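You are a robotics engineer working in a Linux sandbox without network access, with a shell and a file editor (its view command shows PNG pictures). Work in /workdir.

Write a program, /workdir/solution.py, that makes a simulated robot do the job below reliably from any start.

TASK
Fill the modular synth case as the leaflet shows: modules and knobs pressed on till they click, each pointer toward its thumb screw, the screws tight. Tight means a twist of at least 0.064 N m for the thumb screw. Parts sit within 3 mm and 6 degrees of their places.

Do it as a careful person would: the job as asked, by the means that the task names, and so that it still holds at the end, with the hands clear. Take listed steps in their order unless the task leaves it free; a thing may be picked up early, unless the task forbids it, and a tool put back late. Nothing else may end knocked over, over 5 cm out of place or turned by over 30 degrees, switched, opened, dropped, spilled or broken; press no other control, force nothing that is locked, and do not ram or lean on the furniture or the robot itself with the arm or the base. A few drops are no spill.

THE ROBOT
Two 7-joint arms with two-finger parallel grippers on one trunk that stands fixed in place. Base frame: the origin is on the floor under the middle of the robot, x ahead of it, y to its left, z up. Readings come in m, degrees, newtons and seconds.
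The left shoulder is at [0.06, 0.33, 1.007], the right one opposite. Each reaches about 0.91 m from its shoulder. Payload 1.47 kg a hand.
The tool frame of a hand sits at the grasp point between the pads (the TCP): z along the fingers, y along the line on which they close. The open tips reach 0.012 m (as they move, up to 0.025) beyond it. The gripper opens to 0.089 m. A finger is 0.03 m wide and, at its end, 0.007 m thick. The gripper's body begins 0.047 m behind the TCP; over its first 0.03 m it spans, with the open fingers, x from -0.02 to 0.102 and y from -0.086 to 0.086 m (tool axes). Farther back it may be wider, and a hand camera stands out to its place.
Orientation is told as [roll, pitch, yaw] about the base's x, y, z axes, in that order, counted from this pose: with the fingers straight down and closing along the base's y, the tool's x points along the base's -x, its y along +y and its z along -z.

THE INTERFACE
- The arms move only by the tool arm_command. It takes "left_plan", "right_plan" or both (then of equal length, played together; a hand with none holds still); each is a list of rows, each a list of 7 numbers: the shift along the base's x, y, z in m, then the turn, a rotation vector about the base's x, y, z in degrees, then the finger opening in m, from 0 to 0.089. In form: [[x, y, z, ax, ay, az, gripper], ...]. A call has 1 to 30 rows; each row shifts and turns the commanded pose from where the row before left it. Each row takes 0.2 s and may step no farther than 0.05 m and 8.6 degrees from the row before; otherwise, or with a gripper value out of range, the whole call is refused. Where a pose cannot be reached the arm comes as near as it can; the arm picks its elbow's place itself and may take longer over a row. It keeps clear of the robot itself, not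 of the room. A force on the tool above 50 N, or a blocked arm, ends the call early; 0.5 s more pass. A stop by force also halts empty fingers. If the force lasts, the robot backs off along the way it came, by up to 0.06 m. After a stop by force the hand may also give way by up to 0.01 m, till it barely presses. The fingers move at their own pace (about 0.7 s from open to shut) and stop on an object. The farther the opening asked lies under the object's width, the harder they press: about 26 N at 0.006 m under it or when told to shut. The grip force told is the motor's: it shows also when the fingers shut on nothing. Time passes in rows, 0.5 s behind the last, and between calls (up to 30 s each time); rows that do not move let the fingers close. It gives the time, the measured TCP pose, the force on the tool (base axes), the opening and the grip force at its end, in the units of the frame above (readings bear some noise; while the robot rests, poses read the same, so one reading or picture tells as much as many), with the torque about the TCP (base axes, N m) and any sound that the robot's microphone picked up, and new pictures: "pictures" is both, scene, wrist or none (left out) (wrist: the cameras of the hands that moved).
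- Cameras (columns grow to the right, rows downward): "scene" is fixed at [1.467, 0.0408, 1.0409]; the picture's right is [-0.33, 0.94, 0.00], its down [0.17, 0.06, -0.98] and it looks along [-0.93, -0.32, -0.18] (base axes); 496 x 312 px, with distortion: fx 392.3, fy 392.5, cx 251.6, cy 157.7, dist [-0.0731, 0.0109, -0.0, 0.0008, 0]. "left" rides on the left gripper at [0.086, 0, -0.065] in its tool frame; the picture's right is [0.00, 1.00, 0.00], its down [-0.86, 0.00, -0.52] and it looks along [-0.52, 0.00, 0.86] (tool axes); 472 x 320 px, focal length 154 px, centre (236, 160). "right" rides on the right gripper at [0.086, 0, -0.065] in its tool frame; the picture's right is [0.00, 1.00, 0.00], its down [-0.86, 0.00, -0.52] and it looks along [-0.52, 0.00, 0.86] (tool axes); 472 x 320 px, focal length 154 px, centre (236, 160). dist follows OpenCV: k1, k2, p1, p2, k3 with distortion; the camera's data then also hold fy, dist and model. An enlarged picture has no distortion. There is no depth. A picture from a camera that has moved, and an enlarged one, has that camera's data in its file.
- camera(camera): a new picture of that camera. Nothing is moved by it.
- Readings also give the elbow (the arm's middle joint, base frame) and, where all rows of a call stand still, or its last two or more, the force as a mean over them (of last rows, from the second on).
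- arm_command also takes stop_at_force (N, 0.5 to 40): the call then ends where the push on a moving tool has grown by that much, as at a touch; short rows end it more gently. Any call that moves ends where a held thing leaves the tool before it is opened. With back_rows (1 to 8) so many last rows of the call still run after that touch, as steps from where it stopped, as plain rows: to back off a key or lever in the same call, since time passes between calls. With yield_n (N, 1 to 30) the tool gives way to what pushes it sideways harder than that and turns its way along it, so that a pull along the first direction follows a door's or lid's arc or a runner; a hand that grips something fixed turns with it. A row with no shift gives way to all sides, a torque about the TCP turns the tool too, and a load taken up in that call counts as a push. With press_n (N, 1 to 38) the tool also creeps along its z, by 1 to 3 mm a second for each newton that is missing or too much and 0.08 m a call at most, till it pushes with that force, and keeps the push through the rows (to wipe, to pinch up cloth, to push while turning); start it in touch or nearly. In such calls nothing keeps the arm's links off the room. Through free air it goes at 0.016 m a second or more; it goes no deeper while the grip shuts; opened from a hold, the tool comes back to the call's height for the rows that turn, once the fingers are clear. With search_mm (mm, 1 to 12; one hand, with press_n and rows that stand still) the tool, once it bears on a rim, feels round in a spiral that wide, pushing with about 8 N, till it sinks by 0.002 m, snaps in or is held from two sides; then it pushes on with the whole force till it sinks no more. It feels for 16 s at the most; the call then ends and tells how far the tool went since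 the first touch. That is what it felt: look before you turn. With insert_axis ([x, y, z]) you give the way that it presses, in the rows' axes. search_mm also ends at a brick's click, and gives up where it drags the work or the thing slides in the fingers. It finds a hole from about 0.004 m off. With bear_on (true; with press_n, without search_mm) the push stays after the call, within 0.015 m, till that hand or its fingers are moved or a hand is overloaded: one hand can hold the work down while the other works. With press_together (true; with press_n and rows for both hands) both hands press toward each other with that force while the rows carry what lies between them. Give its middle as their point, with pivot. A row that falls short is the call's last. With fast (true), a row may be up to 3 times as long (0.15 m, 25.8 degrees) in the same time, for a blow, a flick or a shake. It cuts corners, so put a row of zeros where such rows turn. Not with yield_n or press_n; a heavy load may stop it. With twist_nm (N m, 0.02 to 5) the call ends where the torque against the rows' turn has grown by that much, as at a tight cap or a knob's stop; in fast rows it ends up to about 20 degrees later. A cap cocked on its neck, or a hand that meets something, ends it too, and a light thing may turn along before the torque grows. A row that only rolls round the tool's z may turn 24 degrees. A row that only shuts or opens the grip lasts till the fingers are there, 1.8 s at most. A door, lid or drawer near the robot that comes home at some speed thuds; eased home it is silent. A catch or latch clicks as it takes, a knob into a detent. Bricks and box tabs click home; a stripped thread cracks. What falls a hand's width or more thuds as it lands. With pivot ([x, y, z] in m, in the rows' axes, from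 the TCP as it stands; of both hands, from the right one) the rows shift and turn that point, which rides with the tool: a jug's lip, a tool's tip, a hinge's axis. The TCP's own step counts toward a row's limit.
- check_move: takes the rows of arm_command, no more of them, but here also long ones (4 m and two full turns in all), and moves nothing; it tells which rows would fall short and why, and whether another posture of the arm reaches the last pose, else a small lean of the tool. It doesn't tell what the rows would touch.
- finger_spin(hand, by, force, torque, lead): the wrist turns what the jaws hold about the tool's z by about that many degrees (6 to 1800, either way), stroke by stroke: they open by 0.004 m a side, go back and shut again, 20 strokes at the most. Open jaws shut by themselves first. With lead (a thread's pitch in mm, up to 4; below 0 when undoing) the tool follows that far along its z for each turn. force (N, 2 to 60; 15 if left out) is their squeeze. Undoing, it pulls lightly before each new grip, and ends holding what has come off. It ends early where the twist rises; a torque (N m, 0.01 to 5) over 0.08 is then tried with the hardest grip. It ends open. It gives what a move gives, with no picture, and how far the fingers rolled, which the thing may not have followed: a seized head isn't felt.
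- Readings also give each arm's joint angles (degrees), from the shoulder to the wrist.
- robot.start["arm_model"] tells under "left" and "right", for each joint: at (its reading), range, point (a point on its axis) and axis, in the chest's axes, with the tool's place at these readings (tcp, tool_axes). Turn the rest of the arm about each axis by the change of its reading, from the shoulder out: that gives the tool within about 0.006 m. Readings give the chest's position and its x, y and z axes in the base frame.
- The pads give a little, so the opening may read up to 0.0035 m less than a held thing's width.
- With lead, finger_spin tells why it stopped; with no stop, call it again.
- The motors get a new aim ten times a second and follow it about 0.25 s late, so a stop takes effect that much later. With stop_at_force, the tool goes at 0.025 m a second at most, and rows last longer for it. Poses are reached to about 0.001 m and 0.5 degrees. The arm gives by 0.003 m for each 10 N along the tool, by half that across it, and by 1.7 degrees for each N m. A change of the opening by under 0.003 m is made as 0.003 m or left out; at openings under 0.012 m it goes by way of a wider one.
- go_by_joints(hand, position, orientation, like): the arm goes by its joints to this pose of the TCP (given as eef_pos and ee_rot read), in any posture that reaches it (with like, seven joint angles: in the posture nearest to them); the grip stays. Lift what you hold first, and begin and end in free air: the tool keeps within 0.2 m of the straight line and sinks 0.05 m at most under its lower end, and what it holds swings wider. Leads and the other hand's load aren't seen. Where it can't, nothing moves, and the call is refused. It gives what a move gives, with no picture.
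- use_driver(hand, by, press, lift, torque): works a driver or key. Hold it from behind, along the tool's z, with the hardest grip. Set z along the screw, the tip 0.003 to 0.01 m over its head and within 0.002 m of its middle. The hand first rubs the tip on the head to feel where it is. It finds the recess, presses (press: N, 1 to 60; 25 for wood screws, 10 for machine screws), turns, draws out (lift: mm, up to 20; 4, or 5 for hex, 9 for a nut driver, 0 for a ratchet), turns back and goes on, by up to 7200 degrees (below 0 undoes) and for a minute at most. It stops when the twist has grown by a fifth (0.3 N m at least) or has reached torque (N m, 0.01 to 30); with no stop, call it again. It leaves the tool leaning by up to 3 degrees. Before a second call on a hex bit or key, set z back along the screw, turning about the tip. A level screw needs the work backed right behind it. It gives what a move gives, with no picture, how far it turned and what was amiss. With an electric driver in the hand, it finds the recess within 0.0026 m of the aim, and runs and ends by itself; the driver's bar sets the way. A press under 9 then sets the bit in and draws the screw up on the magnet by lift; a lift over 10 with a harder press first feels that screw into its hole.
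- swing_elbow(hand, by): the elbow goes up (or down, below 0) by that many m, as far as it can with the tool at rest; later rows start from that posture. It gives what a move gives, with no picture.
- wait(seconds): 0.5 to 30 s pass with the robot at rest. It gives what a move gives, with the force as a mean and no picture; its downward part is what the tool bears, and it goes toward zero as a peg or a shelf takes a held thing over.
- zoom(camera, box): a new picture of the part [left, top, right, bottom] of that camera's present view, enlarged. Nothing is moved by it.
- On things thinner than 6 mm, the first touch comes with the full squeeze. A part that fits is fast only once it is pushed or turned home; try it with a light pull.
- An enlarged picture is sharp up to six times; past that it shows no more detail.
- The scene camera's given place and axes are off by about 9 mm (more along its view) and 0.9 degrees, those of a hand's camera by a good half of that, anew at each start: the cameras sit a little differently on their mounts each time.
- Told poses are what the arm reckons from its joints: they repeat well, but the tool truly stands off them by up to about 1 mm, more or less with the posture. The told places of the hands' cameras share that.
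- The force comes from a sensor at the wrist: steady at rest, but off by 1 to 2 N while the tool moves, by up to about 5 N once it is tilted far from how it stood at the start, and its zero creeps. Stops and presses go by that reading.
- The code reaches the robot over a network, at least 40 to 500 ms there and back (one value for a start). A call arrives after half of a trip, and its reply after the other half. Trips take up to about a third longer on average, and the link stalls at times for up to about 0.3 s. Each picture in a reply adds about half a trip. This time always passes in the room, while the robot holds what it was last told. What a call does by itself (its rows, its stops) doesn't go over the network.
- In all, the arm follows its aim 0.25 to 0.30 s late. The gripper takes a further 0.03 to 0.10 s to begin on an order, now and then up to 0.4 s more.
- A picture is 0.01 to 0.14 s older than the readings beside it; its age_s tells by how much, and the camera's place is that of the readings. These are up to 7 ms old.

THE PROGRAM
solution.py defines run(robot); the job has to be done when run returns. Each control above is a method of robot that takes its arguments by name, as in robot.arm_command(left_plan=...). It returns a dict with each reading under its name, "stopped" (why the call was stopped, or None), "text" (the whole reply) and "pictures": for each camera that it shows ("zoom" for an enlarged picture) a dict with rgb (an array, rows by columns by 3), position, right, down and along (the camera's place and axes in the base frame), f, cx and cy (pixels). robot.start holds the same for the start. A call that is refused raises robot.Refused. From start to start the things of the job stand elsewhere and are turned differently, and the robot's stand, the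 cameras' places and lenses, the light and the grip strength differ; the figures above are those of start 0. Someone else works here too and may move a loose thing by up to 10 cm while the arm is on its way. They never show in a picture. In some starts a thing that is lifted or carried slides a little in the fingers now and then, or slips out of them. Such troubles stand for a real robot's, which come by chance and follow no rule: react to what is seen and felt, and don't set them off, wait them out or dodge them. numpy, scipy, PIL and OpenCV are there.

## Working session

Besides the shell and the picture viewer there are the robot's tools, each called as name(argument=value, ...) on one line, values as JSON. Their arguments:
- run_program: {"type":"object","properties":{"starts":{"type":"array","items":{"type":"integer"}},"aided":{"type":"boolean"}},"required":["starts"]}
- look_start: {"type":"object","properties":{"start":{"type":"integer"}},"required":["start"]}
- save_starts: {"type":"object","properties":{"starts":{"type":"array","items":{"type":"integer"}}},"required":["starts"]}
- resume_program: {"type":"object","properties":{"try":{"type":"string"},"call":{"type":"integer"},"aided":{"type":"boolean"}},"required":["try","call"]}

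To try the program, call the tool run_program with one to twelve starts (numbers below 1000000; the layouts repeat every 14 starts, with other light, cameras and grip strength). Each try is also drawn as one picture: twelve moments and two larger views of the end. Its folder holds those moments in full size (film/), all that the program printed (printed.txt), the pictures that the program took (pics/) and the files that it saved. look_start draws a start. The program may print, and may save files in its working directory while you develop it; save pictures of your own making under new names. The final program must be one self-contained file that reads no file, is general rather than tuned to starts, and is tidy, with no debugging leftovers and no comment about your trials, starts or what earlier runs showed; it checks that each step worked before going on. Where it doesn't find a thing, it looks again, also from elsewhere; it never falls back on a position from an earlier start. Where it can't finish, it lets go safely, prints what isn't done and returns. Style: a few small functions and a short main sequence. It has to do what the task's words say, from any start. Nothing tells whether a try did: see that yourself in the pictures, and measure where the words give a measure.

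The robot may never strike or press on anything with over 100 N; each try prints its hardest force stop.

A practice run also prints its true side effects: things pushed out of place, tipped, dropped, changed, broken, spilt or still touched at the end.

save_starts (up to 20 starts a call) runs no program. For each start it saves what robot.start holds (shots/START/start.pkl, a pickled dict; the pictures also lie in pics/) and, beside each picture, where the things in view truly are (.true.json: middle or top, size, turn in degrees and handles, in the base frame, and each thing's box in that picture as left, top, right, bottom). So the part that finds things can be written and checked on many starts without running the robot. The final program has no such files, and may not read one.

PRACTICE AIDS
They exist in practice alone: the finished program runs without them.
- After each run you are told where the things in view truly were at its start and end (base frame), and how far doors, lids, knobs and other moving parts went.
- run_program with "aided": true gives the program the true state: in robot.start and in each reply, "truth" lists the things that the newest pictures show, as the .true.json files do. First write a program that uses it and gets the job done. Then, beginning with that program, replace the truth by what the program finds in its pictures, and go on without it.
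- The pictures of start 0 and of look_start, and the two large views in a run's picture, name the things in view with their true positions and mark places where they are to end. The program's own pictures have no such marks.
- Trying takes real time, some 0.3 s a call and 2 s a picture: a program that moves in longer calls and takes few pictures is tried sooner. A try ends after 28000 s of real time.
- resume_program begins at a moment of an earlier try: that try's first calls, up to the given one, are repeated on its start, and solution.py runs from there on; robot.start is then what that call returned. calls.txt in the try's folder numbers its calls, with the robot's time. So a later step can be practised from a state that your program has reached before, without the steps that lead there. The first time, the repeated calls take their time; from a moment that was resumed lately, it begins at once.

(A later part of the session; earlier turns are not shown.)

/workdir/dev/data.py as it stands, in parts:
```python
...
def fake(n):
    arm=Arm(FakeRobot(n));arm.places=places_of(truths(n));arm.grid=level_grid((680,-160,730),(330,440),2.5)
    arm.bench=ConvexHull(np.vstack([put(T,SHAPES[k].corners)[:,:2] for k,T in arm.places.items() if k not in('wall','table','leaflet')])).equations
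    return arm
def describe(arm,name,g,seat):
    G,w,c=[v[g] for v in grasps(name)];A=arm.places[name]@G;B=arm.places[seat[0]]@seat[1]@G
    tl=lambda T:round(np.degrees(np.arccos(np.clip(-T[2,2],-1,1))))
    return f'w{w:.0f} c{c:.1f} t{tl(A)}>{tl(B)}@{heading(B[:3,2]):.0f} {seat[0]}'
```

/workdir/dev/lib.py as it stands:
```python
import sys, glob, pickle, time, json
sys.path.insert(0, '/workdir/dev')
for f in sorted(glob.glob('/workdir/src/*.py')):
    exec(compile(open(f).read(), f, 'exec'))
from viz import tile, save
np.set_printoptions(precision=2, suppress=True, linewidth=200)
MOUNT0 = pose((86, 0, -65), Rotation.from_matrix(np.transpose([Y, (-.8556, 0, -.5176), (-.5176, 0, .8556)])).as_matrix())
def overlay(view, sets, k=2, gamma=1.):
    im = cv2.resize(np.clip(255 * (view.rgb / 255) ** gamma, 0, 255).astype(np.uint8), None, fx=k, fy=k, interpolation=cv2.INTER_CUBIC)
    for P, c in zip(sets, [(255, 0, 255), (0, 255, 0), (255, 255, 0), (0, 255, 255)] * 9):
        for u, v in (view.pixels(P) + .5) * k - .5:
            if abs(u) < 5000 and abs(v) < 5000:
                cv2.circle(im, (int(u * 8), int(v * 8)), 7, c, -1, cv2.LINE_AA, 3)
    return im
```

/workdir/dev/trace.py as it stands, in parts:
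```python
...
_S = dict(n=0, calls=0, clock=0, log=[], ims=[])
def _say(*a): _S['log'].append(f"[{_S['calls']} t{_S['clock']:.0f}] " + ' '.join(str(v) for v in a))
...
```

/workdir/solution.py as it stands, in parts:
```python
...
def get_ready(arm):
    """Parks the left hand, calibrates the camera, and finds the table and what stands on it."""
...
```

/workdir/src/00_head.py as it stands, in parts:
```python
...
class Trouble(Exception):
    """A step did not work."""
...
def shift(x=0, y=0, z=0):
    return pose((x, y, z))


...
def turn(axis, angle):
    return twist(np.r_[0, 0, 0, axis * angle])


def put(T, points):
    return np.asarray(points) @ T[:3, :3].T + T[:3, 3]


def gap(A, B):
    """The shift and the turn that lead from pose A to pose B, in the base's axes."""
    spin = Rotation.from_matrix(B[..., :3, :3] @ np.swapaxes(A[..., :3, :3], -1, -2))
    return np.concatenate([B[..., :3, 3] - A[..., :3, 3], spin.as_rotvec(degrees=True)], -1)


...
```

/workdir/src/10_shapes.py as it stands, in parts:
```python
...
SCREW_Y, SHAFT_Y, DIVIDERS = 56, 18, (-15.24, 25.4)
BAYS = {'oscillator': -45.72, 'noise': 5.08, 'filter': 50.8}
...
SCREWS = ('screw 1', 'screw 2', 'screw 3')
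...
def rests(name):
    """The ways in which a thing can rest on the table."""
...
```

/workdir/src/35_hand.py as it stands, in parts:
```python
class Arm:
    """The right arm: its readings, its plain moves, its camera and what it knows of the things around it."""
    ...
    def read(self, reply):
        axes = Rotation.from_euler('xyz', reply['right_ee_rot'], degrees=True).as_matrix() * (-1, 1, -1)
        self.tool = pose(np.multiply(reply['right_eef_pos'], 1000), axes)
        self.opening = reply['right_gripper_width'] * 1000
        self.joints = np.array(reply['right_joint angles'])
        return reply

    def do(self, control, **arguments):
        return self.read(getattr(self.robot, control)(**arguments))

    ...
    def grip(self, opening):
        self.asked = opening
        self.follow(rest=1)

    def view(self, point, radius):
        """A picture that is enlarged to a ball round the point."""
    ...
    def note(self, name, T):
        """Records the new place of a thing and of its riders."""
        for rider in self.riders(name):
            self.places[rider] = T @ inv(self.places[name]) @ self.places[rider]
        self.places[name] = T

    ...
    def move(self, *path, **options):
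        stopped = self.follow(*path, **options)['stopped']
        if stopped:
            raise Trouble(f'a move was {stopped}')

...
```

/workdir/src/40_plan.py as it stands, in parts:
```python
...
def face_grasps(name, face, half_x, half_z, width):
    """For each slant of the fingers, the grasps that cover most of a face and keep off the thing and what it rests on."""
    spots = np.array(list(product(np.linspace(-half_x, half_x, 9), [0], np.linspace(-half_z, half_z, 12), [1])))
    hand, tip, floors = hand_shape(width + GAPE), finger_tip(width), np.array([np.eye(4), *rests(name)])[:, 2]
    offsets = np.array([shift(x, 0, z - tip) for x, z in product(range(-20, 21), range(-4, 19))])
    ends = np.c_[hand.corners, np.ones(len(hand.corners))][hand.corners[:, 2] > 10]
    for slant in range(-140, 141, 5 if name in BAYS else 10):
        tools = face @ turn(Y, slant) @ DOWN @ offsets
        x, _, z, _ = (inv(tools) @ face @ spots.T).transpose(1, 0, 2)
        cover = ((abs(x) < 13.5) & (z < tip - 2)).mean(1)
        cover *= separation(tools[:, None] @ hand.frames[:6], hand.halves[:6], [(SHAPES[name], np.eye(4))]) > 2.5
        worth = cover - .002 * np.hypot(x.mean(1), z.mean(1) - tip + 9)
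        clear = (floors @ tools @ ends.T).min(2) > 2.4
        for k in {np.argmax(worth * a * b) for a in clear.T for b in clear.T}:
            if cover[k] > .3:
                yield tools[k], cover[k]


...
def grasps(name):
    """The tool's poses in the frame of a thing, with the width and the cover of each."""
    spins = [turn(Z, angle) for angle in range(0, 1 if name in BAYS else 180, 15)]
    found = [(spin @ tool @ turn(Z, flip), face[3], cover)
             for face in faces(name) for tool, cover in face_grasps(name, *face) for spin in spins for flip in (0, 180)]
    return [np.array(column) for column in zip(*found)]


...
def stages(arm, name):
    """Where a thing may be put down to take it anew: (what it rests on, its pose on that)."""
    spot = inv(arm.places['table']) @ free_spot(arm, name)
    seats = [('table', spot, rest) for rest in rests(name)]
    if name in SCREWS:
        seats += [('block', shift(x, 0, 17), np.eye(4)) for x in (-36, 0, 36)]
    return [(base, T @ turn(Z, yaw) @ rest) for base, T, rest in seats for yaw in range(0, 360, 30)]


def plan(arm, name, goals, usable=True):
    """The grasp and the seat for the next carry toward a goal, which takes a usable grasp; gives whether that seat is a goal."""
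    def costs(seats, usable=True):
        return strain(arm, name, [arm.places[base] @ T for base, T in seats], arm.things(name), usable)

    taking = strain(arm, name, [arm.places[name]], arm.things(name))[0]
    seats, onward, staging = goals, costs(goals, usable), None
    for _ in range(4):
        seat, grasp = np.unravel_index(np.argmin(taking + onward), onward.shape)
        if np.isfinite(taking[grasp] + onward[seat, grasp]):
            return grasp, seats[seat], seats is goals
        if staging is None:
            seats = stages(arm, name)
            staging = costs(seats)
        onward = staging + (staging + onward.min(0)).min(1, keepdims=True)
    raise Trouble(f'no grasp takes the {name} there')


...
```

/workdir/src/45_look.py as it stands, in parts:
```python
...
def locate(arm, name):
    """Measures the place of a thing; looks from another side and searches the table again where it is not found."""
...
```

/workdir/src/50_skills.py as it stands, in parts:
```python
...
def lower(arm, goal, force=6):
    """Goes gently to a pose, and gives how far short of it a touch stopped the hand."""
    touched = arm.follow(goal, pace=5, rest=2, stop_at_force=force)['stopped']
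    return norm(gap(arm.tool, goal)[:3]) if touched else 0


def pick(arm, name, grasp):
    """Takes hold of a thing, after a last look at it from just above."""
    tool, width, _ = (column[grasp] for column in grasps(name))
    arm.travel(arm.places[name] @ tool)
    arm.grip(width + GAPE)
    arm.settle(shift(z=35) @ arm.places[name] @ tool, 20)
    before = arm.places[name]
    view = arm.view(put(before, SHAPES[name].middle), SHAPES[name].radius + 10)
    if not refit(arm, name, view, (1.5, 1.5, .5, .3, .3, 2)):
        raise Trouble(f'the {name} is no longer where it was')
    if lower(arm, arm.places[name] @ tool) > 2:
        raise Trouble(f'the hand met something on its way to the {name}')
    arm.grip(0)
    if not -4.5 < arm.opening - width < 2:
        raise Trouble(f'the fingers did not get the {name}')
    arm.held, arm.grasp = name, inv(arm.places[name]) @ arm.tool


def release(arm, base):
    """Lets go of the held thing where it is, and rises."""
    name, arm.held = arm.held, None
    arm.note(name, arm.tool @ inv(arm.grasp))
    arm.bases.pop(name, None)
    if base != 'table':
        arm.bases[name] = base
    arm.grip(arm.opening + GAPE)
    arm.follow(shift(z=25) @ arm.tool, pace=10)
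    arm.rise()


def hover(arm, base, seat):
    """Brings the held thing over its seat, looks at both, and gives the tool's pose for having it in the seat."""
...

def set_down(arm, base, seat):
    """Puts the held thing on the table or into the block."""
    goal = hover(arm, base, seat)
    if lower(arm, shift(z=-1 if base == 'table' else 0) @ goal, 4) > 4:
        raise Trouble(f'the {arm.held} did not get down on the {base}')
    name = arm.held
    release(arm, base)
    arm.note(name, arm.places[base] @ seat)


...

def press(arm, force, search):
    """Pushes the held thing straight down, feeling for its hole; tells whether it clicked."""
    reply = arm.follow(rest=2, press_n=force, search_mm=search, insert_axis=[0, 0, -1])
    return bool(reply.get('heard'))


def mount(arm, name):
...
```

```bash
cd /workdir && grep -l screw dev/e*.py; cat dev/e7.py | head -80; echo ------; cat dev/e8.py | head -60; for r in 007 008 009 010 011; do echo == $r; head -c 1500 runs/${r}_start4/printed.txt; done
```

```text
dev/e3.py
dev/e6.py
dev/e7.py
dev/e8.py


def run(robot):
    a = XArm(robot)
    a.asked = 0
    C = shift(701, -111, 730) @ turn(Z, -88)
    P = shift(z=-13.7) @ a.tool
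    a.pic('screw over block scene', (525, -140, 760), 4, 'scene')
    a.go(shift(z=1) @ P, pace=1.5, stop_at_force=3)
    a.show(f'block {a.tool[2, 3] - P[2, 3]:.1f}', True)
    a.pic('screw in block', (525, -172, 750), 5)
    a.grip(24)
    a.do('wait', seconds=.5)
    a.pic('screw released', (525, -172, 750), 5)
    a.by(z=100, rest=2)
    a.pic('screw released', (525, -172, 750), 5)
    G = shift(525, -172, 746 + 2 + 25.3) @ lean(0, 0)
    a.grip(26)
    a.travel(shift(z=100) @ G)
    a.settle(shift(z=25) @ G)
    a.pic('standing', (525, -172, 752), 6)
    a.settle(G)
    a.grip(0)
    a.show('gripped')
    a.by(z=60, rest=2)
    a.pic('held screw', put(a.tool, (0, 0, 20)), 6)
    P = shift(*put(C, (50.8, 56, 40 + 2 + 25.3))) @ lean(0, 0)
    a.linkage.low[3] = 25
    r = a.do('check_move', right_plan=[[*((P[:3, 3] - a.tool[:3, 3] + (0, 0, 20)) / 1000).tolist(), 0, 0, 0, 0], [0, 0, -.02, 0, 0, 0, 0]])
    print(r['text'])
    a.go(shift(z=50) @ a.tool)
    a.go(shift(z=40) @ P, pace=20)
    a.show('above')
    a.settle(shift(z=12) @ P)
    a.show('above')
    a.pic('over hole', put(C, (50.8, 56, 40)), 6)
    a.go(P, pace=1.5, stop_at_force=3)
    a.show(f'touch {a.tool[:3, 3] - P[:3, 3]}', True)
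    a.pic('at hole', put(C, (50.8, 56, 40)), 6)
    for i in range(3):
        a.do('finger_spin', hand='right', by=1800, lead=.7, torque=.09)
        a.show(f'spin {a.tool[:3, 3] - P[:3, 3]}', True)
        a.pic('spun', put(C, (50.8, 56, 40)), 6)
        print([t for t in a.truth if 'screw' in t['name']][:3])
        if a.reply['stopped']:
            break
------


import pickle, json, glob


def run(robot):
    arm = Arm(robot)
    log = []
    def keep(tag, view):
        log.append(dict(tag=tag, rgb=view.rgb.astype(np.uint8), f=view.f, cx=view.centre[0] + .5, cy=view.centre[1] + .5, tool=arm.tool, opening=arm.opening, mount=arm.mount))
    def travel(T):
        arm.travel(T)
        print(gap(arm.tool, T).round(1), arm.joints.round(), arm.linkage.solve(T[None])[0].round())
    d = (np.array([.35, .45, 1.1]) - robot.start['left_eef_pos']) / 12
    robot.arm_command(left_plan=[[*d.tolist(), 0, 0, 0, .089]] * 12)
    S = arm.linkage.shoulder
    arm.places['table'] = shift(z=S[2] - 80)
    arm.follow(pose(put(shift(*S) @ turn(Z, 21), (480, 0, 55)), arm.tool[:3, :3]))
    for r, t, az, aims in [(480, 10, az, (-30, 12)) for az in (21, 3)] + [(660, 35, az, (15,)) for az in (3, 21, 39)] + [(480, 10, 39, (-20, 12))]:
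        T = shift(*S) @ turn(Z, az) @ shift(r, 0, 55) @ lean(0, t)
        travel(T)
        for aim in aims:
            keep('survey', arm.view((arm.tool @ arm.mount)[:3, 3] + put(turn(Z, az), (aim, 0, -100)), 43))
    travel(shift(*S) @ turn(Z, 45) @ shift(700, 0, -40) @ lean(20, 45))
    for y in (-44, 44):
        keep('fing', arm.view(put(arm.tool, (0, y, 4)), 19))
    arm.grip(20)
    arm.follow(rest=2)
    keep('fing', arm.view(put(arm.tool, (0, 0, 19)), 21))
    arm.grip(WIDEST)
    truth = {}
    for t in robot.start['truth']:
        truth[(t['name'], tuple(t['centre']))] = t
        if 'synth leaflet' in t['name']:
            L = shift(*np.multiply(t['centre'][:2], 1000), 730) @ turn(Z, t['yaw']) @ shift(y=-97)
            arm.places.update(table=shift(z=730), leaflet=L @ turn(X, 56), wall=shift(*L[:3, 3]) @ turn(Z, 180))
    for (name, c), t in sorted(truth.items(), key=lambda k: -k[0][1][1]):
        radius = {'case': 130, 'module': 80, 'screw': 25, 'knob': 25, 'block': 65}.get(name.split()[-1])
        if radius:
            P = np.array(c) * 1000
            az = heading(P - S)
            T = np.array([shift(*P) @ lean(az, tilt) @ shift(-40, 0, -(150 if radius > 100 else 120)) for tilt in (15, 0, 30, 45)])
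            T = arm.raised(T)
            q, ok = arm.linkage.solve(T)
            ok &= arm.room(T, q, 88, arm.things()) > 10
            if not ok.any():
                print('no view', name, c, arm.room(T, q, 88, arm.things()), q)
                continue
            travel(T[ok][0])
            keep(('close', name, c), arm.view(P, radius))
    pickle.dump(dict(log=log, truth=list(truth.values())), open('log.pkl', 'wb'))
== 007
over divider t 27.4 [700.7 -96.1 795.6] [-0.1, 0.1, -178.1] F [0.2 0.  0.1] T [0.0, 0.04, 0.0] w 29.6 0.0 q [  3.  58.  30.  64. -28.  65.  31.] {}
touch divider t 30.9 [701.  -95.8 789.1] [-0.1, 0.0, -178.0] F [ 0.1 -0.4  0.7] T [0.05, 0.05, 0.02] w 0.0 22.4 q [  3.  59.  30.  63. -28.  65.  31.] {'stopped': "stopped in row 4 (right hand): the force on the tool changed by as much as was asked; the commanded pose now lies on the row's line, as far along as the tool got", 'stopped in row 4 (right hand)': "the force on the tool changed by as much as was asked; the commanded pose now lies on the row's line, as far along as the tool got"}
   | stopped in row 4 (right hand): the force on the tool changed by as much as was asked; the commanded pose now lies on the row's line, as far along as the tool got
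down t 35.5 [700.1 -95.3 765.8] [0.2, 0.0, -177.8] F [ 0.2 -0.2  0. ] T [0.03, 0.04, 0.01] w 24.8 0.1 q [  4.  60.  29.  64. -29.  62.  31.] {}
   | 
gripped t 36.7 [700.3 -95.5 766.2] [0.2, 0.0, -177.6] F [0.3 0.  0.3] T [0.0, 0.08, 0.13] w 4.1 26.4 q [  4.  60.  29.  64. -29.  62.  31.] {}
   | 
lifted t 39.4 [701.  -96.  781.8] [0.4, 0.0, -177.7] F [  0.    0.1 -15. ] T [0.25, 0.06, 0.0] w 4.1 26.1 q [  4.  59.  29.  63. -28.  64.  30.] {}
   | 
moved t 42.6 [700.1 -24.9 782.3] [0.3, -0.3, -177.7] F [  0.3  -0.1 -15. ] T [0.25, 0.04, 0.01] w 4.1 26.4 q [ 14.  68.  28.  46. -27.  71.  33.] {}
down t 44.4 [700.4 -25.5 768.3] [0.3, -0.3, -177.7] F [  0.2  -0.1 -14.4] T [0.26, 0.05,== 008
at handle t 30.1 [568.7 -37.3 788.8] [0.1, 0.1, 173.0] F [0.2 0.  0.1] T [0.0, 0.02, 0.0] w 29.6 0.0 q [  1.  41.  34.  98. -28.  50.  55.] {}
gripped t 31.6 [568.  -36.  789.7] [0.1, 0.1, 173.0] F [ 0.1  0.1 -0.2] T [0.0, 0.01, 0.01] w 12.1 28.6 q [  1.  40.  34.  98. -28.  51.  55.] {}
lifted t 33.6 [568.  -36.4 889.1] [0.1, 0.0, 173.0] F [ 0.1 -0.1 -1.5] T [-0.01, 0.03, 0.01] w 12.1 28.3 q [ -2.  32.  40.  94. -23.  62.  51.] {}
offset 0 0: [ 0.59  0.14 -7.4 ] t 46.7 [679.3 -66.6 804.4] [0.2, -0.3, 92.0] F [ 0.6  0.3 -2.1] T [0.08, 0.01, 0.01] w 12.1 27.6 q [ 11.  53.  20.  68. -17.  62. 119.] {'stopped': 'stopped in row 12 (right hand): the force on the tool changed by as much as was asked; the commanded pose now '}
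offset 1.5 0: [ 0.78  0.34 -7.9 ] t 54.1 [679.1 -66.8 804.9] [0.0, -0.5, 91.9] F [-0.2  2.4 -1.7] T [0.13, 0.08, 0.03] w 12.1 27.8 q [ 11.  52.  19.  69. -17.  62. 119.] {'stopped': 'stopped in row 12 (right hand): the force on the tool changed by as much as was asked; the commanded pose now '}
offset 3 0: [  3.61  -0.26 -28.1 ] t 60.1 [679.8 -69.6 825.1] [0.5, 0.0, 92.2] F [ 0.1 -0.3 -1.2] T [0.03, 0.01, 0.0] w 12.1 27.7 q [ 11.  51.  19.  66. -16.  65. 118.] {'stopped': 'stopped in row 4 (right hand): the force on the tool changed by as much as was asked; the commanded pose now l'}
offset -2 0: [ -2.08  -0.76 -27.7 ] t 65.8 [680.1 -63.9 824.7] [-0.1, -0.1, 91.9] F [ 0.1 -0.2  0.1] T [0.06, 0.06, 0.02] w 12.1 27.8 q [ 12.  51.  18.  67. -16.  64. 119.] {'stop== 009
at handle t 145.1 [454.4 -40.7 791.9] [0.2, 35.0, 91.1] F [ 0.8 -1.7 -0.3] T [0.18, 0.1, -0.04] w 42.3 0.0 q [ 36.  37.  13.  97. -31.  77. 153.] {}
gripped t 146.3 [454.4 -40.6 791.9] [0.2, 35.0, 91.1] F [ 0.9 -1.4 -0.3] T [0.17, 0.1, -0.04] w 26.0 27.9 q [ 36.  37.  13.  97. -32.  77. 153.] {}
lifted t 148.3 [454.2 -40.4 891.9] [-0.1, 34.9, 91.0] F [ 0.8 -1.8 -1.5] T [0.21, 0.11, -0.06] w 26.0 27.0 q [ 36.  28.  14.  93. -28.  88. 148.] {}
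before t 159.5 [ 678.4 -160.2  833.6] [0.0, 35.0, -177.8] F [ 0.1 -1.2 -0.2] T [0.13, 0.11, 0.12] w 26.0 27.8 q [  5.  30.   7. 111. -63.   9.  68.] {}
search [51.13  1.77  7.89] t 166.2 [ 677.1 -162.   800.1] [0.9, 35.9, -177.9] F [ 0.4 -1.6  0.6] T [0.11, 0.1, 0.12] w 26.0 27.3 q [ 12.  34.  -2. 109. -74.   6.  82.] {'stopped': 'stopped in row 2 (right hand): it sank and bears again, or is held from two sides; the commanded pose is now t', 'the right tool went since the first touch': '[-0.0014, -0.0018, -0.027]', 'heard': 'snap'}
   | the right tool went since the first touch: [-0.0014, -0.0018, -0.027] / heard: snap / stopped in row 2 (right hand): it sank and bears again, or is held from two sides; the commanded pose is now the measured one
rest t 167.5 [ 677.2 -162.   800.1] [0.8, 35.8, -177.9] F [ 0.6 -1.5  0.8] T [0.07, 0.11, 0.12] w 26.0 27.5 q [ 12.  34.  -2. 109. -74.   6.  81.] {}
press [51.03  2.31  7.77] t 170.1 [ 677.  -162.2  799.7] [0.6, 36.5, -178.0] F [-10.4  -5.3  21.6] T [0.14, 0.19, 0.13] w 26.0 28.1 q [ 14.  34.  -4.== 010
block 5.9 t 227.6 [ 525.1 -141.8  772.7] [-2.1, 73.9, 88.4] F [ 1.4 -3.3 -0.2] T [-0.01, 0.05, -0.16] w 15.6 27.4 q [ 46.  64.  -3.  70. -44. 105. 147.] {'stopped': 'stopped in row 9 (right hand): the force on the tool changed by as much as was asked; the commanded pose now l'}
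   | stopped in row 9 (right hand): the force on the tool changed by as much as was asked; the commanded pose now lies on the row's line, as far along as the tool got
gripped t 247.8 [ 525.  -172.4  773.9] [0.0, 0.1, -179.6] F [ 0.4  0.  -0.1] T [0.01, 0.04, 0.01] w 21.9 27.9 q [  1.  23.  17. 124. -12.  35.  27.] {}
every row is in reach
above t 254.8 [ 759.4 -159.4  837.1] [0.0, 0.0, 180.0] F [ 0.2  0.  -0.5] T [0.0, 0.02, 0.01] w 21.9 28.0 q [ 11.  71.  12.  27. -12.  82.  16.] {}
above t 257.6 [ 759.1 -159.9  809.1] [0.0, 0.0, 179.9] F [ 0.  -0.2 -0.3] T [0.04, 0.0, 0.01] w 21.9 28.5 q [ 10.  70.  12.  34. -12.  77.  17.] {}
touch [ 0.06  0.01 -0.4 ] t 260.5 [ 758.8 -159.8  796.9] [0.0, 0.0, 179.9] F [ 0.3 -0.2  0. ] T [0.04, 0.03, 0.01] w 21.9 27.8 q [ 10.  70.  12.  36. -12.  75.  17.] {}
   | 
spin [-0.24  1.91 -2.4 ] t 322.1 [ 758.5 -157.9  794.9] [0.5, -0.3, 39.6] F [ 0.2  0.  -0.3] T [0.01, 0.02, 0.02] w 33.7 0.1 q [ 18.  70. -14.  36.  14.  75. 150.] {'fingers rolled': '1040.0', 'strokes': '7'}
   | fingers rolled: 1040.0 / strokes: 7
[{'name': 'thumb screw', 'centre': [0.416, -0.309, 0.738], 'size': [0.016, 0.016, 0.021], 'yaw': 3.0, 'tilt': 90, 'foot_top_z': [0.73, 0.746]}, {'name': 'thumb== 011
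13.0 [ 0.  -0.   0.6 -0.1 -0.2  0.1] [-10. -46.  -2. 151.  -2.  44.   2.] [-12. -46.   0. 151.   0.  44.   0.] None
15.4 [ 0.5  0.1  0.  -0.   0.1 -0.1] [  8. -46.   5. 151.   6.  44.  -5.] [ 14. -46.   0. 151.   0.  44.   0.] None
18.5 [-36.6  52.3  -1.9   0.7   0.7   9.7] [ 16. -47.  12. 150.  14.  45. -11.] [ 40. -46.   0. 151.   0.  44.   0.] stopped in row 6 (right hand): the arm was blocked (forearm on something outside); the commanded pose is now the measured one
21.4 [ 0.3  0.   0.5 -0.2 -0.3  0.2] [ 14. -12.  21. 126.   8.  35.  -6.] [ 36. -11.   0. 126.  -0.  35.   0.] None
24.7 [-0.1 -0.5 -0.7  0.1  0.2 -0.1] [  2. -12.  10. 126.   4.  35.  -3.] [ 13. -11.   0. 126.  -0.  35.   0.] None
27.6 [-0.  -1.6 -0.2  0.4 -0.3 -0.1] [-10. -11.  -0. 126.  -1.  35.   1.] [-10. -11.   0. 126.  -0.  35.   0.] None
29.1 [160.9  -5.8  -1.8  -0.6 -10.4   2.4] [-10. -10.   0. 124.  -2.  34.   2.] [-8. 17. -0. 99. -0. 23.  0.] stopped in row 2 (right hand): the force on the tool passed its limit at 50 N (the readings are from after the stop); the commanded pose is now the measured one
32.8 [-0.2 -1.   0.5 -0.4 -0.3 -0.5] [ 4. 17.  9. 98. -4. 23.  2.] [12. 17. -0. 99. -0. 23.  0.] None
37.4 [ 0.4 -0.2  0.1 -0.1  0.3  0.2] [ 18.  18.  15.  99. -10.  22.   7.] [32. 17. -0. 99. -0. 23.  0.] None
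47.3 [-0.4  0.3 -0.2 -0.1 -0.1 -0.1] [  8.  -0.  10. 135.  -1.  25.   3.] [ 18.  -0.  -0. 135.  -2.  25.   4.] None
49.3 [-0.4  0.1  0.4 -0.1 -0.1  0.4] [ 16.   9.  16. 128.  -5.  28.   4.] [ 32.
```

```bash
cd /workdir && grep -n -i -B2 -A22 "screw" dev/e6.py | head -90; cut -c1-330 runs/010_start4/printed.txt | head -30; grep -A3 -i screw runs/009_start4/printed.txt | cut -c1-260 | head -40; ls runs/010_start4 runs/010_start4/pics runs/009_start4
```

```text
44-    a.by(z=80, rest=2)
45-    a.pic('done', put(C, (0, 0, 40)), 1.5)
46:    # the screw
47-    S = shift(594, -159, 738) @ turn(Z, 167) @ shift(2.5, 0, 0) @ turn(Y, -90)
48-    H = inv(S) @ shift(*put(S, (0, 0, 0))) @ turn(Z, 167) @ shift(-15, 0, -8 + 2.9) @ lean(0, 10, 180) @ shift(z=-25.3)
49-    G = S @ H
50-    a.grip(26)
51-    a.travel(shift(z=100) @ G)
52-    a.settle(shift(z=25) @ G)
53:    a.pic('screw', S[:3, 3], 5)
54-    a.settle(shift(z=5) @ G)
55-    a.go(shift(z=-3) @ G, pace=1.5, stop_at_force=3)
56-    a.show(f'table {a.tool[2, 3] - G[2, 3]:.1f}', True)
57-    a.do('wait', seconds=.5)
58-    a.show('rest')
59-    a.grip(0)
60-    a.show('gripped')
61-    H = inv(S) @ a.tool
62-    a.by(z=100, rest=3)
63-    a.show('lifted')
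64:    a.pic('held screw', put(a.tool, (0, 0, 20)), 6)
65-    S1 = shift(525, -172, 746) @ turn(Z, -90) @ turn(Y, 6)
66:    # spin the screw's frame so that the tool leans toward -y
67-    P = min((S1 @ turn(Z, r) @ H for r in range(0, 360, 90)), key=lambda P: norm(P[:3, 2] - lean(-90, 74)[:3, 2]))
68-    print(P)
69-    a.travel(shift(z=110) @ P)
70-    a.show('above')
71-    a.settle(shift(z=14) @ P)
72-    a.show('above')
73:    a.pic('screw over block', (525, -172, 750), 3)
74:    a.pic('screw over block scene', (525, -140, 760), 4, 'scene')
75-    a.go(shift(z=1) @ P, pace=1.5, stop_at_force=3)
76-    a.show(f'block {a.tool[2, 3] - P[2, 3]:.1f}', True)
77:    a.pic('screw in block', (525, -172, 750), 5)
78-    a.grip(26)
79-    a.do('wait', seconds=.5)
80:    a.pic('screw released', (525, -172, 750), 5)
81-    a.by(z=100, rest=2)
82:    a.pic('screw released', (525, -172, 750), 5)
block 5.9 t 227.6 [ 525.1 -141.8  772.7] [-2.1, 73.9, 88.4] F [ 1.4 -3.3 -0.2] T [-0.01, 0.05, -0.16] w 15.6 27.4 q [ 46.  64.  -3.  70. -44. 105. 147.] {'stopped': 'stopped in row 9 (right hand): the force on the tool changed by as much as was asked; the commanded pose now l'}
   | stopped in row 9 (right hand): the force on the tool changed by as much as was asked; the commanded pose now lies on the row's line, as far along as the tool got
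gripped t 247.8 [ 525.  -172.4  773.9] [0.0, 0.1, -179.6] F [ 0.4  0.  -0.1] T [0.01, 0.04, 0.01] w 21.9 27.9 q [  1.  23.  17. 124. -12.  35.  27.] {}
every row is in reach
above t 254.8 [ 759.4 -159.4  837.1] [0.0, 0.0, 180.0] F [ 0.2  0.  -0.5] T [0.0, 0.02, 0.01] w 21.9 28.0 q [ 11.  71.  12.  27. -12.  82.  16.] {}
above t 257.6 [ 759.1 -159.9  809.1] [0.0, 0.0, 179.9] F [ 0.  -0.2 -0.3] T [0.04, 0.0, 0.01] w 21.9 28.5 q [ 10.  70.  12.  34. -12.  77.  17.] {}
touch [ 0.06  0.01 -0.4 ] t 260.5 [ 758.8 -159.8  796.9] [0.0, 0.0, 179.9] F [ 0.3 -0.2  0. ] T [0.04, 0.03, 0.01] w 21.9 27.8 q [ 10.  70.  12.  36. -12.  75.  17.] {}
   | 
spin [-0.24  1.91 -2.4 ] t 322.1 [ 758.5 -157.9  794.9] [0.5, -0.3, 39.6] F [ 0.2  0.  -0.3] T [0.01, 0.02, 0.02] w 33.7 0.1 q [ 18.  70. -14.  36.  14.  75. 150.] {'fingers rolled': '1040.0', 'strokes': '7'}
   | fingers rolled: 1040.0 / strokes: 7
[{'name': 'thumb screw', 'centre': [0.416, -0.309, 0.738], 'size': [0.016, 0.016, 0.021], 'yaw': 3.0, 'tilt': 90, 'foot_top_z': [0.73, 0.746]}, {'name': 'thumb screw', 'centre': [0.444, -0.227, 0.738], 'size': [0.016, 0.016, 0.021], 'yaw': 63.0, 'tilt': 90, 'foot_top_z': [0.73, 0.746]}, {'name': 'thumb screw', 'centre': [0.757, 
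spin [-0.14  2.11 -2.9 ] t 391.6 [ 758.6 -157.7  794.4] [0.2, 0.0, 28.9] F [0.4 0.  0.1] T [0.01, 0.03, 0.02] w 32.8 0.1 q [ 19.  71. -18.  35.  17.  75. 160.] {'fingers rolled': '1090.0', 'strokes': '7'}
   | fingers rolled: 1090.0 / strokes: 7
[{'name': 'thumb screw', 'centre': [0.416, -0.309, 0.738], 'size': [0.016, 0.016, 0.021], 'yaw': 3.0, 'tilt': 90, 'foot_top_z': [0.73, 0.746]}, {'name': 'thumb screw', 'centre': [0.444, -0.227, 0.738], 'size': [0.016, 0.016, 0.021], 'yaw': 63.0, 'tilt': 90, 'foot_top_z': [0.73, 0.746]}, {'name': 'thumb screw', 'centre': [0.757, 
spin [-0.54  2.01 -2.2 ] t 460.0 [ 758.2 -157.8  795.1] [0.8, -0.2, 28.7] F [ 0.2 -0.2  0. ] T [0.02, 0.02, 0.0] w 32.0 0.1 q [ 19.  70. -17.  36.  18.  75. 160.] {'fingers rolled': '1080.0', 'strokes': '7'}
   | fingers rolled: 1080.0 / strokes: 7
[{'name': 'thumb screw', 'centre': [0.416, -0.309, 0.738], 'size': [0.016, 0.016, 0.021], 'yaw': 3.0, 'tilt': 90, 'foot_top_z': [0.73, 0.746]}, {'name': 'thumb screw', 'centre': [0.444, -0.227, 0.738], 'size': [0.016, 0.016, 0.021], 'yaw': 63.0, 'tilt': 90, 'foot_top_z': [0.73, 0.746]}, {'name': 'thumb screw', 'centre': [0.757, 
    a.pic('screw over block scene', (525, -140, 760), 4, 'scene')
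    ~~~~~^^^^^^^^^^^^^^^^^^^^^^^^^^^^^^^^^^^^^^^^^^^^^^^^^^^^^^^^
  File "solution.py", line 446, in pic
    c = self.robot.start['pictures']['scene']
runs/009_start4:
calls.txt
film
film.png
log.pkl
pics
printed.txt
solution.py

runs/010_start4:
calls.txt
film
film.png
log.pkl
pics
printed.txt
solution.py

runs/010_start4/pics:
160_zoom.json
160_zoom.png
163_zoom.json
163_zoom.png
166_zoom.json
166_zoom.png
168_zoom.json
168_zoom.png
174_zoom.json
174_zoom.png
179_zoom.json
179_zoom.png
186_zoom.json
186_zoom.png
188_zoom.json
188_zoom.png
191_zoom.json
191_zoom.png
194_zoom.json
194_zoom.png
197_zoom.json
197_zoom.png
```

```bash
cd /workdir && python - <<'E'
p='src/40_plan.py';s=open(p).read()
s=s.replace("clear = (floors @ tools @ ends.T).min(2) > 2.4","clear = (floors @ tools @ ends.T).min(2) > ((2.4, 0) if name in SCREWS else 2.4)")
s=s.replace('''    seats = [('table', spot, rest) for rest in rests(name)]
    if name in SCREWS:
        seats += [('block', shift(x, 0, 17), np.eye(4)) for x in (-36, 0, 36)]
    return [(base, T @ turn(Z, yaw) @ rest) for base, T, rest in seats for yaw in range(0, 360, 30)]''','''    return [('table', spot @ turn(Z, yaw) @ rest) for rest in rests(name) for yaw in range(0, 360, 30)]''')
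s=s.replace("costs(goals, usable), None","costs(goals, usable & np.isfinite(taking)), None")
s=s.replace('''            seats = stages(arm, name)
''','''            seats, onward = stages(arm, name), costs(goals, usable)
''')
open(p,'w').write(s)
E
cat > dev/t_screw.py <<'E'
from data import *
for s in map(int,sys.argv[1:]):
    arm=fake(s);print('==',s,end=' ');t=time.time()
    for n in BAYS: arm.places[n]=arm.places['case']@shift(BAYS[n],0,8)
    for n,x in zip(SCREWS,(-36,0,36)):
        goals=[('block',shift(x,0,13)@turn(Z,a)@turn(Y,5)@shift(z=4)) for a in range(0,360,15)]
        for _ in range(4):
            try: g,seat,last=plan(arm,n,goals)
            except Trouble as e: print('FAIL',end='');seat,last=goals[0],True
            else: print(describe(arm,n,g,seat),end=', ')
            arm.places[n]=arm.places[seat[0]]@seat[1]
            if last: break
        print(' | ',end='')
    print(round(time.time()-t))
E
python dev/t_screw.py 0 1 2 3 4 5 6 7 8 9 10 11 12 13
```

```text
== 0 w16 c0.6 t10>75@-15 block,  | w16 c0.6 t10>75@-15 block,  | w16 c0.6 t10>75@-105 block,  | 1
== 1 w16 c0.6 t10>75@-0 block,  | w16 c1.0 t0>0@0 table, w16 c0.6 t10>75@-0 block,  | w16 c0.6 t10>75@-90 block,  | 5
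== 2 w16 c0.6 t10>75@-75 block,  | w16 c0.6 t10>75@-0 block,  | w16 c0.6 t10>75@-0 block,  | 0
== 3 w16 c0.6 t10>75@-0 block,  | w16 c0.6 t10>75@-0 block,  | w16 c0.6 t10>75@-90 block,  | 0
== 4 w16 c1.0 t0>0@0 table, w16 c0.6 t10>75@-90 block,  | w16 c0.6 t10>75@15 block,  | w16 c0.6 t0>0@0 table, w16 c0.6 t10>75@15 block,  | 10
== 5 w16 c0.6 t10>75@-15 block,  | w16 c0.6 t10>75@-15 block,  | w16 c0.6 t10>75@-105 block,  | 0
== 6 w16 c1.0 t0>0@0 table, w16 c0.6 t10>75@-90 block,  | w16 c0.6 t10>75@-90 block,  | w16 c1.0 t0>0@0 table, w16 c0.6 t10>75@-90 block,  | 10
== 7 w16 c1.0 t0>0@0 table, w16 c0.6 t10>75@-0 block,  | w16 c0.6 t10>75@-0 block,  | w16 c0.6 t10>75@-90 block,  | 5
== 8 w16 c0.6 t10>75@-0 block,  | w16 c0.6 t10>75@-0 block,  | w16 c1.0 t10>10@30 table, w16 c0.6 t10>75@-90 block,  | 6
== 9 w16 c1.0 t0>0@0 table, w16 c0.6 t10>75@-15 block,  | w16 c1.0 t0>0@0 table, w16 c0.6 t10>75@-15 block,  | w16 c1.0 t0>0@0 table, w16 c0.6 t10>75@-105 block,  | 16
== 10 FAIL | w16 c0.6 t10>75@-15 block,  | w16 c0.6 t10>75@-105 block,  | 5
== 11 w16 c0.6 t10>75@-15 block,  | w16 c1.0 t0>0@0 table, w16 c0.6 t10>75@-15 block,  | w16 c0.6 t10>75@-90 block,  | 6
== 12 w16 c0.6 t10>75@15 block,  | w16 c0.6 t10>75@15 block,  | w16 c1.0 t0>0@0 table, w16 c0.6 t10>75@15 block,  | 5
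== 13 w16 c0.6 t10>75@-0 block,  | w16 c1.0 t10>10@30 table, w16 c0.6 t10>75@-0 block,  | w16 c0.6 t10>75@-90 block,  | 6
```

```bash
cd /workdir && python - <<'E'
p='src/50_skills.py';s=open(p).read()
a=s.index("    if lower(arm, arm.places[name] @ tool) > 2:");b=s.index("def release")
s=s[:a]+'''    feel = 2.5 * (name in SCREWS and name not in arm.bases)
    if lower(arm, shift(z=-feel) @ arm.places[name] @ tool, 3) > 2.5 + feel:
        raise Trouble(f'the hand met something on its way to the {name}')
    arm.grip(0)
    if not -4.5 < arm.opening - width < 2:
        raise Trouble(f'the fingers did not get the {name}')
    arm.held, arm.grasp = name, tool
    arm.move(shift(z=15) @ arm.tool, pace=5)


'''+s[b:]
a=s.index("def set_down");b=s.index("def press")
s=s[:a]+'''def set_down(arm, goal):
    """Puts the held thing on the table."""
    if lower(arm, shift(z=-1) @ goal, 4) > 4:
        raise Trouble(f'the {arm.held} did not get down on the table')
    release(arm, 'table')


def deliver(arm, name, goals, usable=True):
    """Takes a thing, setting it down and taking it anew as needed, till it hangs over a goal; gives the tool's pose there."""
    for _ in range(5):
        locate(arm, name)
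        grasp, (base, seat), last = plan(arm, name, goals, usable)
        pick(arm, name, grasp)
        goal = hover(arm, base, seat)
        if last:
            return goal
        set_down(arm, goal)
    raise Trouble(f'the {name} was taken anew too often')


'''+s[b:]
open(p,'w').write(s)
E
cat > dev/e9.py <<'E'


def snap(arm, name, point, radius=25):
    v = arm.view(point, radius)
    im = np.ascontiguousarray(v.rgb.astype(np.uint8))
    _S['n'] += 1
    cv2.putText(im, f"{_S['n']} {name}", (4, 16), 0, .55, (255, 255, 0), 2)
    _S['ims'].append(dict(n=_S['n'], name=name, jpg=cv2.imencode('.jpg', im[..., ::-1])[1]))


def tell(arm, what):
    r = arm.do('wait', seconds=.5)
    t = [(t['name'], t['centre'], t['yaw'], t['tilt']) for t in r.get('truth', []) if what in t['name']]
    _say('TRUTH', t)


def run(robot):
    arm = Arm(robot)
    get_ready(arm)
    mount(arm, 'filter')
    name = min(SCREWS, key=lambda n: -arm.places[n][0, 3])
    locate(arm, 'block')
    goal = deliver(arm, name, [('block', shift(0, 0, 13) @ turn(Z, a) @ turn(Y, 5) @ shift(z=4)) for a in range(0, 360, 15)])
    _say('short', lower(arm, goal, 3))
    snap(arm, 'in block', put(arm.tool, (0, 0, 20)))
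    release(arm, 'block')
    arm.note(name, arm.places['block'] @ shift(0, 0, 16))
    tools = grasps(name)[0]
    top = (tools[:, 2, 2] < -.999) & (norm(tools[:, :2, 3], axis=1) < .1)
    goal = deliver(arm, name, [('filter', shift(0, SCREW_Y, 31.7) @ turn(Z, a)) for a in range(0, 360, 30)], top)
    _say('short', lower(arm, goal, 3))
    snap(arm, 'at hole', put(arm.tool, (0, 0, 20)))
    for i in range(5):
        r = arm.do('finger_spin', hand='right', by=1800, lead=.7, torque=.09)
        _say(r['text'][-400:], gap(goal, arm.tool))
        snap(arm, 'spun', put(arm.tool, (0, 0, 20)))
        tell(arm, 'screw')
        if r['stopped']:
            break
    arm.asked = arm.opening
    release(arm, 'filter')
    name = 'red knob'
    goal = deliver(arm, name, [('filter', shift(0, SHAFT_Y, 33))])
    snap(arm, 'shaft', put(arm.places['filter'], (0, SHAFT_Y, 40)))
    _say('short', lower(arm, goal, 4))
    snap(arm, 'on shaft', put(arm.tool, (0, 0, 20)))
    _say(press(arm, 22, 3), gap(goal, arm.tool))
    snap(arm, 'pressed', put(arm.tool, (0, 0, 20)))
    release(arm, 'filter')
    locate(arm, name)
    tell(arm, 'knob')
E
./build.sh dev/e9.py dev/trace.py; cat build.sh
```

```text
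#!/bin/bash
# usage: build.sh extra files...
cat src/*.py "$@" > solution.py
```

run_program(starts=[11,8], aided=true)

```text
start 11: the program ran to its end; ended at 193 s after 96 calls; force stops 0; side effects: none; picture: runs/015_start11/film.png
truly, at the start (base frame, m): modular synth case middle [0.687, -0.316, 0.752], turned 88.0 degrees; oscillator module middle [0.671, -0.089, 0.756], turned -177.0 degrees; noise module middle [0.882, -0.22, 0.75], turned 51.0 degrees; filter module middle [0.545, -0.163, 0.756], turned -179.0 degrees; thumb screw middle [0.432, -0.412, 0.738], turned 162.0 degrees; thumb screw middle [0.498, -0.425, 0.738], turned 116.0 degrees; thumb screw middle [0.552, -0.31, 0.738], turned -13.0 degrees; blue knob middle [0.545, -0.431, 0.738], turned -17.0 degrees; red knob middle [0.545, -0.272, 0.738], turned 171.0 degrees; screw block middle [0.525, -0.372, 0.738], turned 180.0 degrees; modular synth leaflet middle [0.704, -0.57, 0.863], turned 178.0 degrees
truly, at the end (base frame, m): modular synth case middle [0.687, -0.316, 0.752], turned 88.0 degrees; oscillator module middle [0.671, -0.089, 0.756], turned -177.0 degrees; noise module middle [0.882, -0.22, 0.75], turned 51.0 degrees; filter module middle [0.688, -0.265, 0.764], turned 88.0 degrees; thumb screw middle [0.432, -0.412, 0.738], turned 162.0 degrees; thumb screw middle [0.498, -0.425, 0.738], turned 116.0 degrees; thumb screw middle [0.525, -0.372, 0.748], turned 165.0 degrees; blue knob middle [0.545, -0.431, 0.738], turned -17.0 degrees; red knob middle [0.545, -0.272, 0.738], turned 171.0 degrees; screw block middle [0.525, -0.372, 0.738], turned 180.0 degrees; modular synth leaflet middle [0.704, -0.57, 0.863], turned 178.0 degrees
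filter True [-0.7  0.  -1.4  0.   0.3 -0.6]
EXC Trouble('no grasp takes the screw 1 there')
troubles: None clock 192.4 calls 96

start 8: the program ran to its end; ended at 252 s after 124 calls; force stops 0; side effects: none; picture: runs/015_start8/film.png
truly, at the start (base frame, m): modular synth case middle [0.726, -0.079, 0.752], turned 77.0 degrees; oscillator module middle [0.583, -0.073, 0.756], turned 176.0 degrees; noise module middle [0.87, -0.296, 0.75], turned 112.0 degrees; filter module middle [0.458, -0.156, 0.756], turned 170.0 degrees; thumb screw middle [0.556, 0.036, 0.738], turned 178.0 degrees; thumb screw middle [0.632, -0.282, 0.738], turned -8.0 degrees; thumb screw middle [0.761, -0.349, 0.738], turned -48.0 degrees; blue knob middle [0.726, -0.268, 0.738], turned 171.0 degrees; red knob middle [0.626, -0.339, 0.738], turned 124.0 degrees; screw block middle [0.525, -0.272, 0.738], turned 180.0 degrees; modular synth leaflet middle [0.7, -0.484, 0.863], turned 180.0 degrees
truly, at the end (base frame, m): modular synth case middle [0.726, -0.079, 0.752], turned 77.0 degrees; oscillator module middle [0.583, -0.073, 0.756], turned 176.0 degrees; noise module middle [0.87, -0.296, 0.75], turned 112.0 degrees; filter module middle [0.737, -0.03, 0.768], turned 78.0 degrees; thumb screw middle [0.556, 0.036, 0.738], turned 178.0 degrees; thumb screw middle [0.632, -0.282, 0.738], turned -8.0 degrees; thumb screw middle [0.533, -0.275, 0.754], turned -89.0 degrees; blue knob middle [0.726, -0.268, 0.738], turned 171.0 degrees; red knob middle [0.626, -0.339, 0.738], turned 124.0 degrees; modular synth leaflet middle [0.7, -0.484, 0.863], turned 180.0 degrees; scrap tray middle [1.025, -0.275, 0.742], turned 180.0 degrees; screw block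 middle [0.525, -0.272, 0.738], turned 180.0 degrees; thumb nut middle [1.118, -0.149, 0.842], turned 180.0 degrees; preamp leaflet middle [1.16, -0.48, 0.863], turned 180.0 degrees; valve middle [1.17, -0.149, 0.791], turned 180.0 degrees; valve guard middle [1.2, -0.149, 0.83], turned 180.0 degrees
filter False [-0.1 -0.4  2.3 -0.3 -1.2  0.4]
EXC Trouble('no grasp takes the screw 3 there')
troubles: None clock 251.7 calls 124
```

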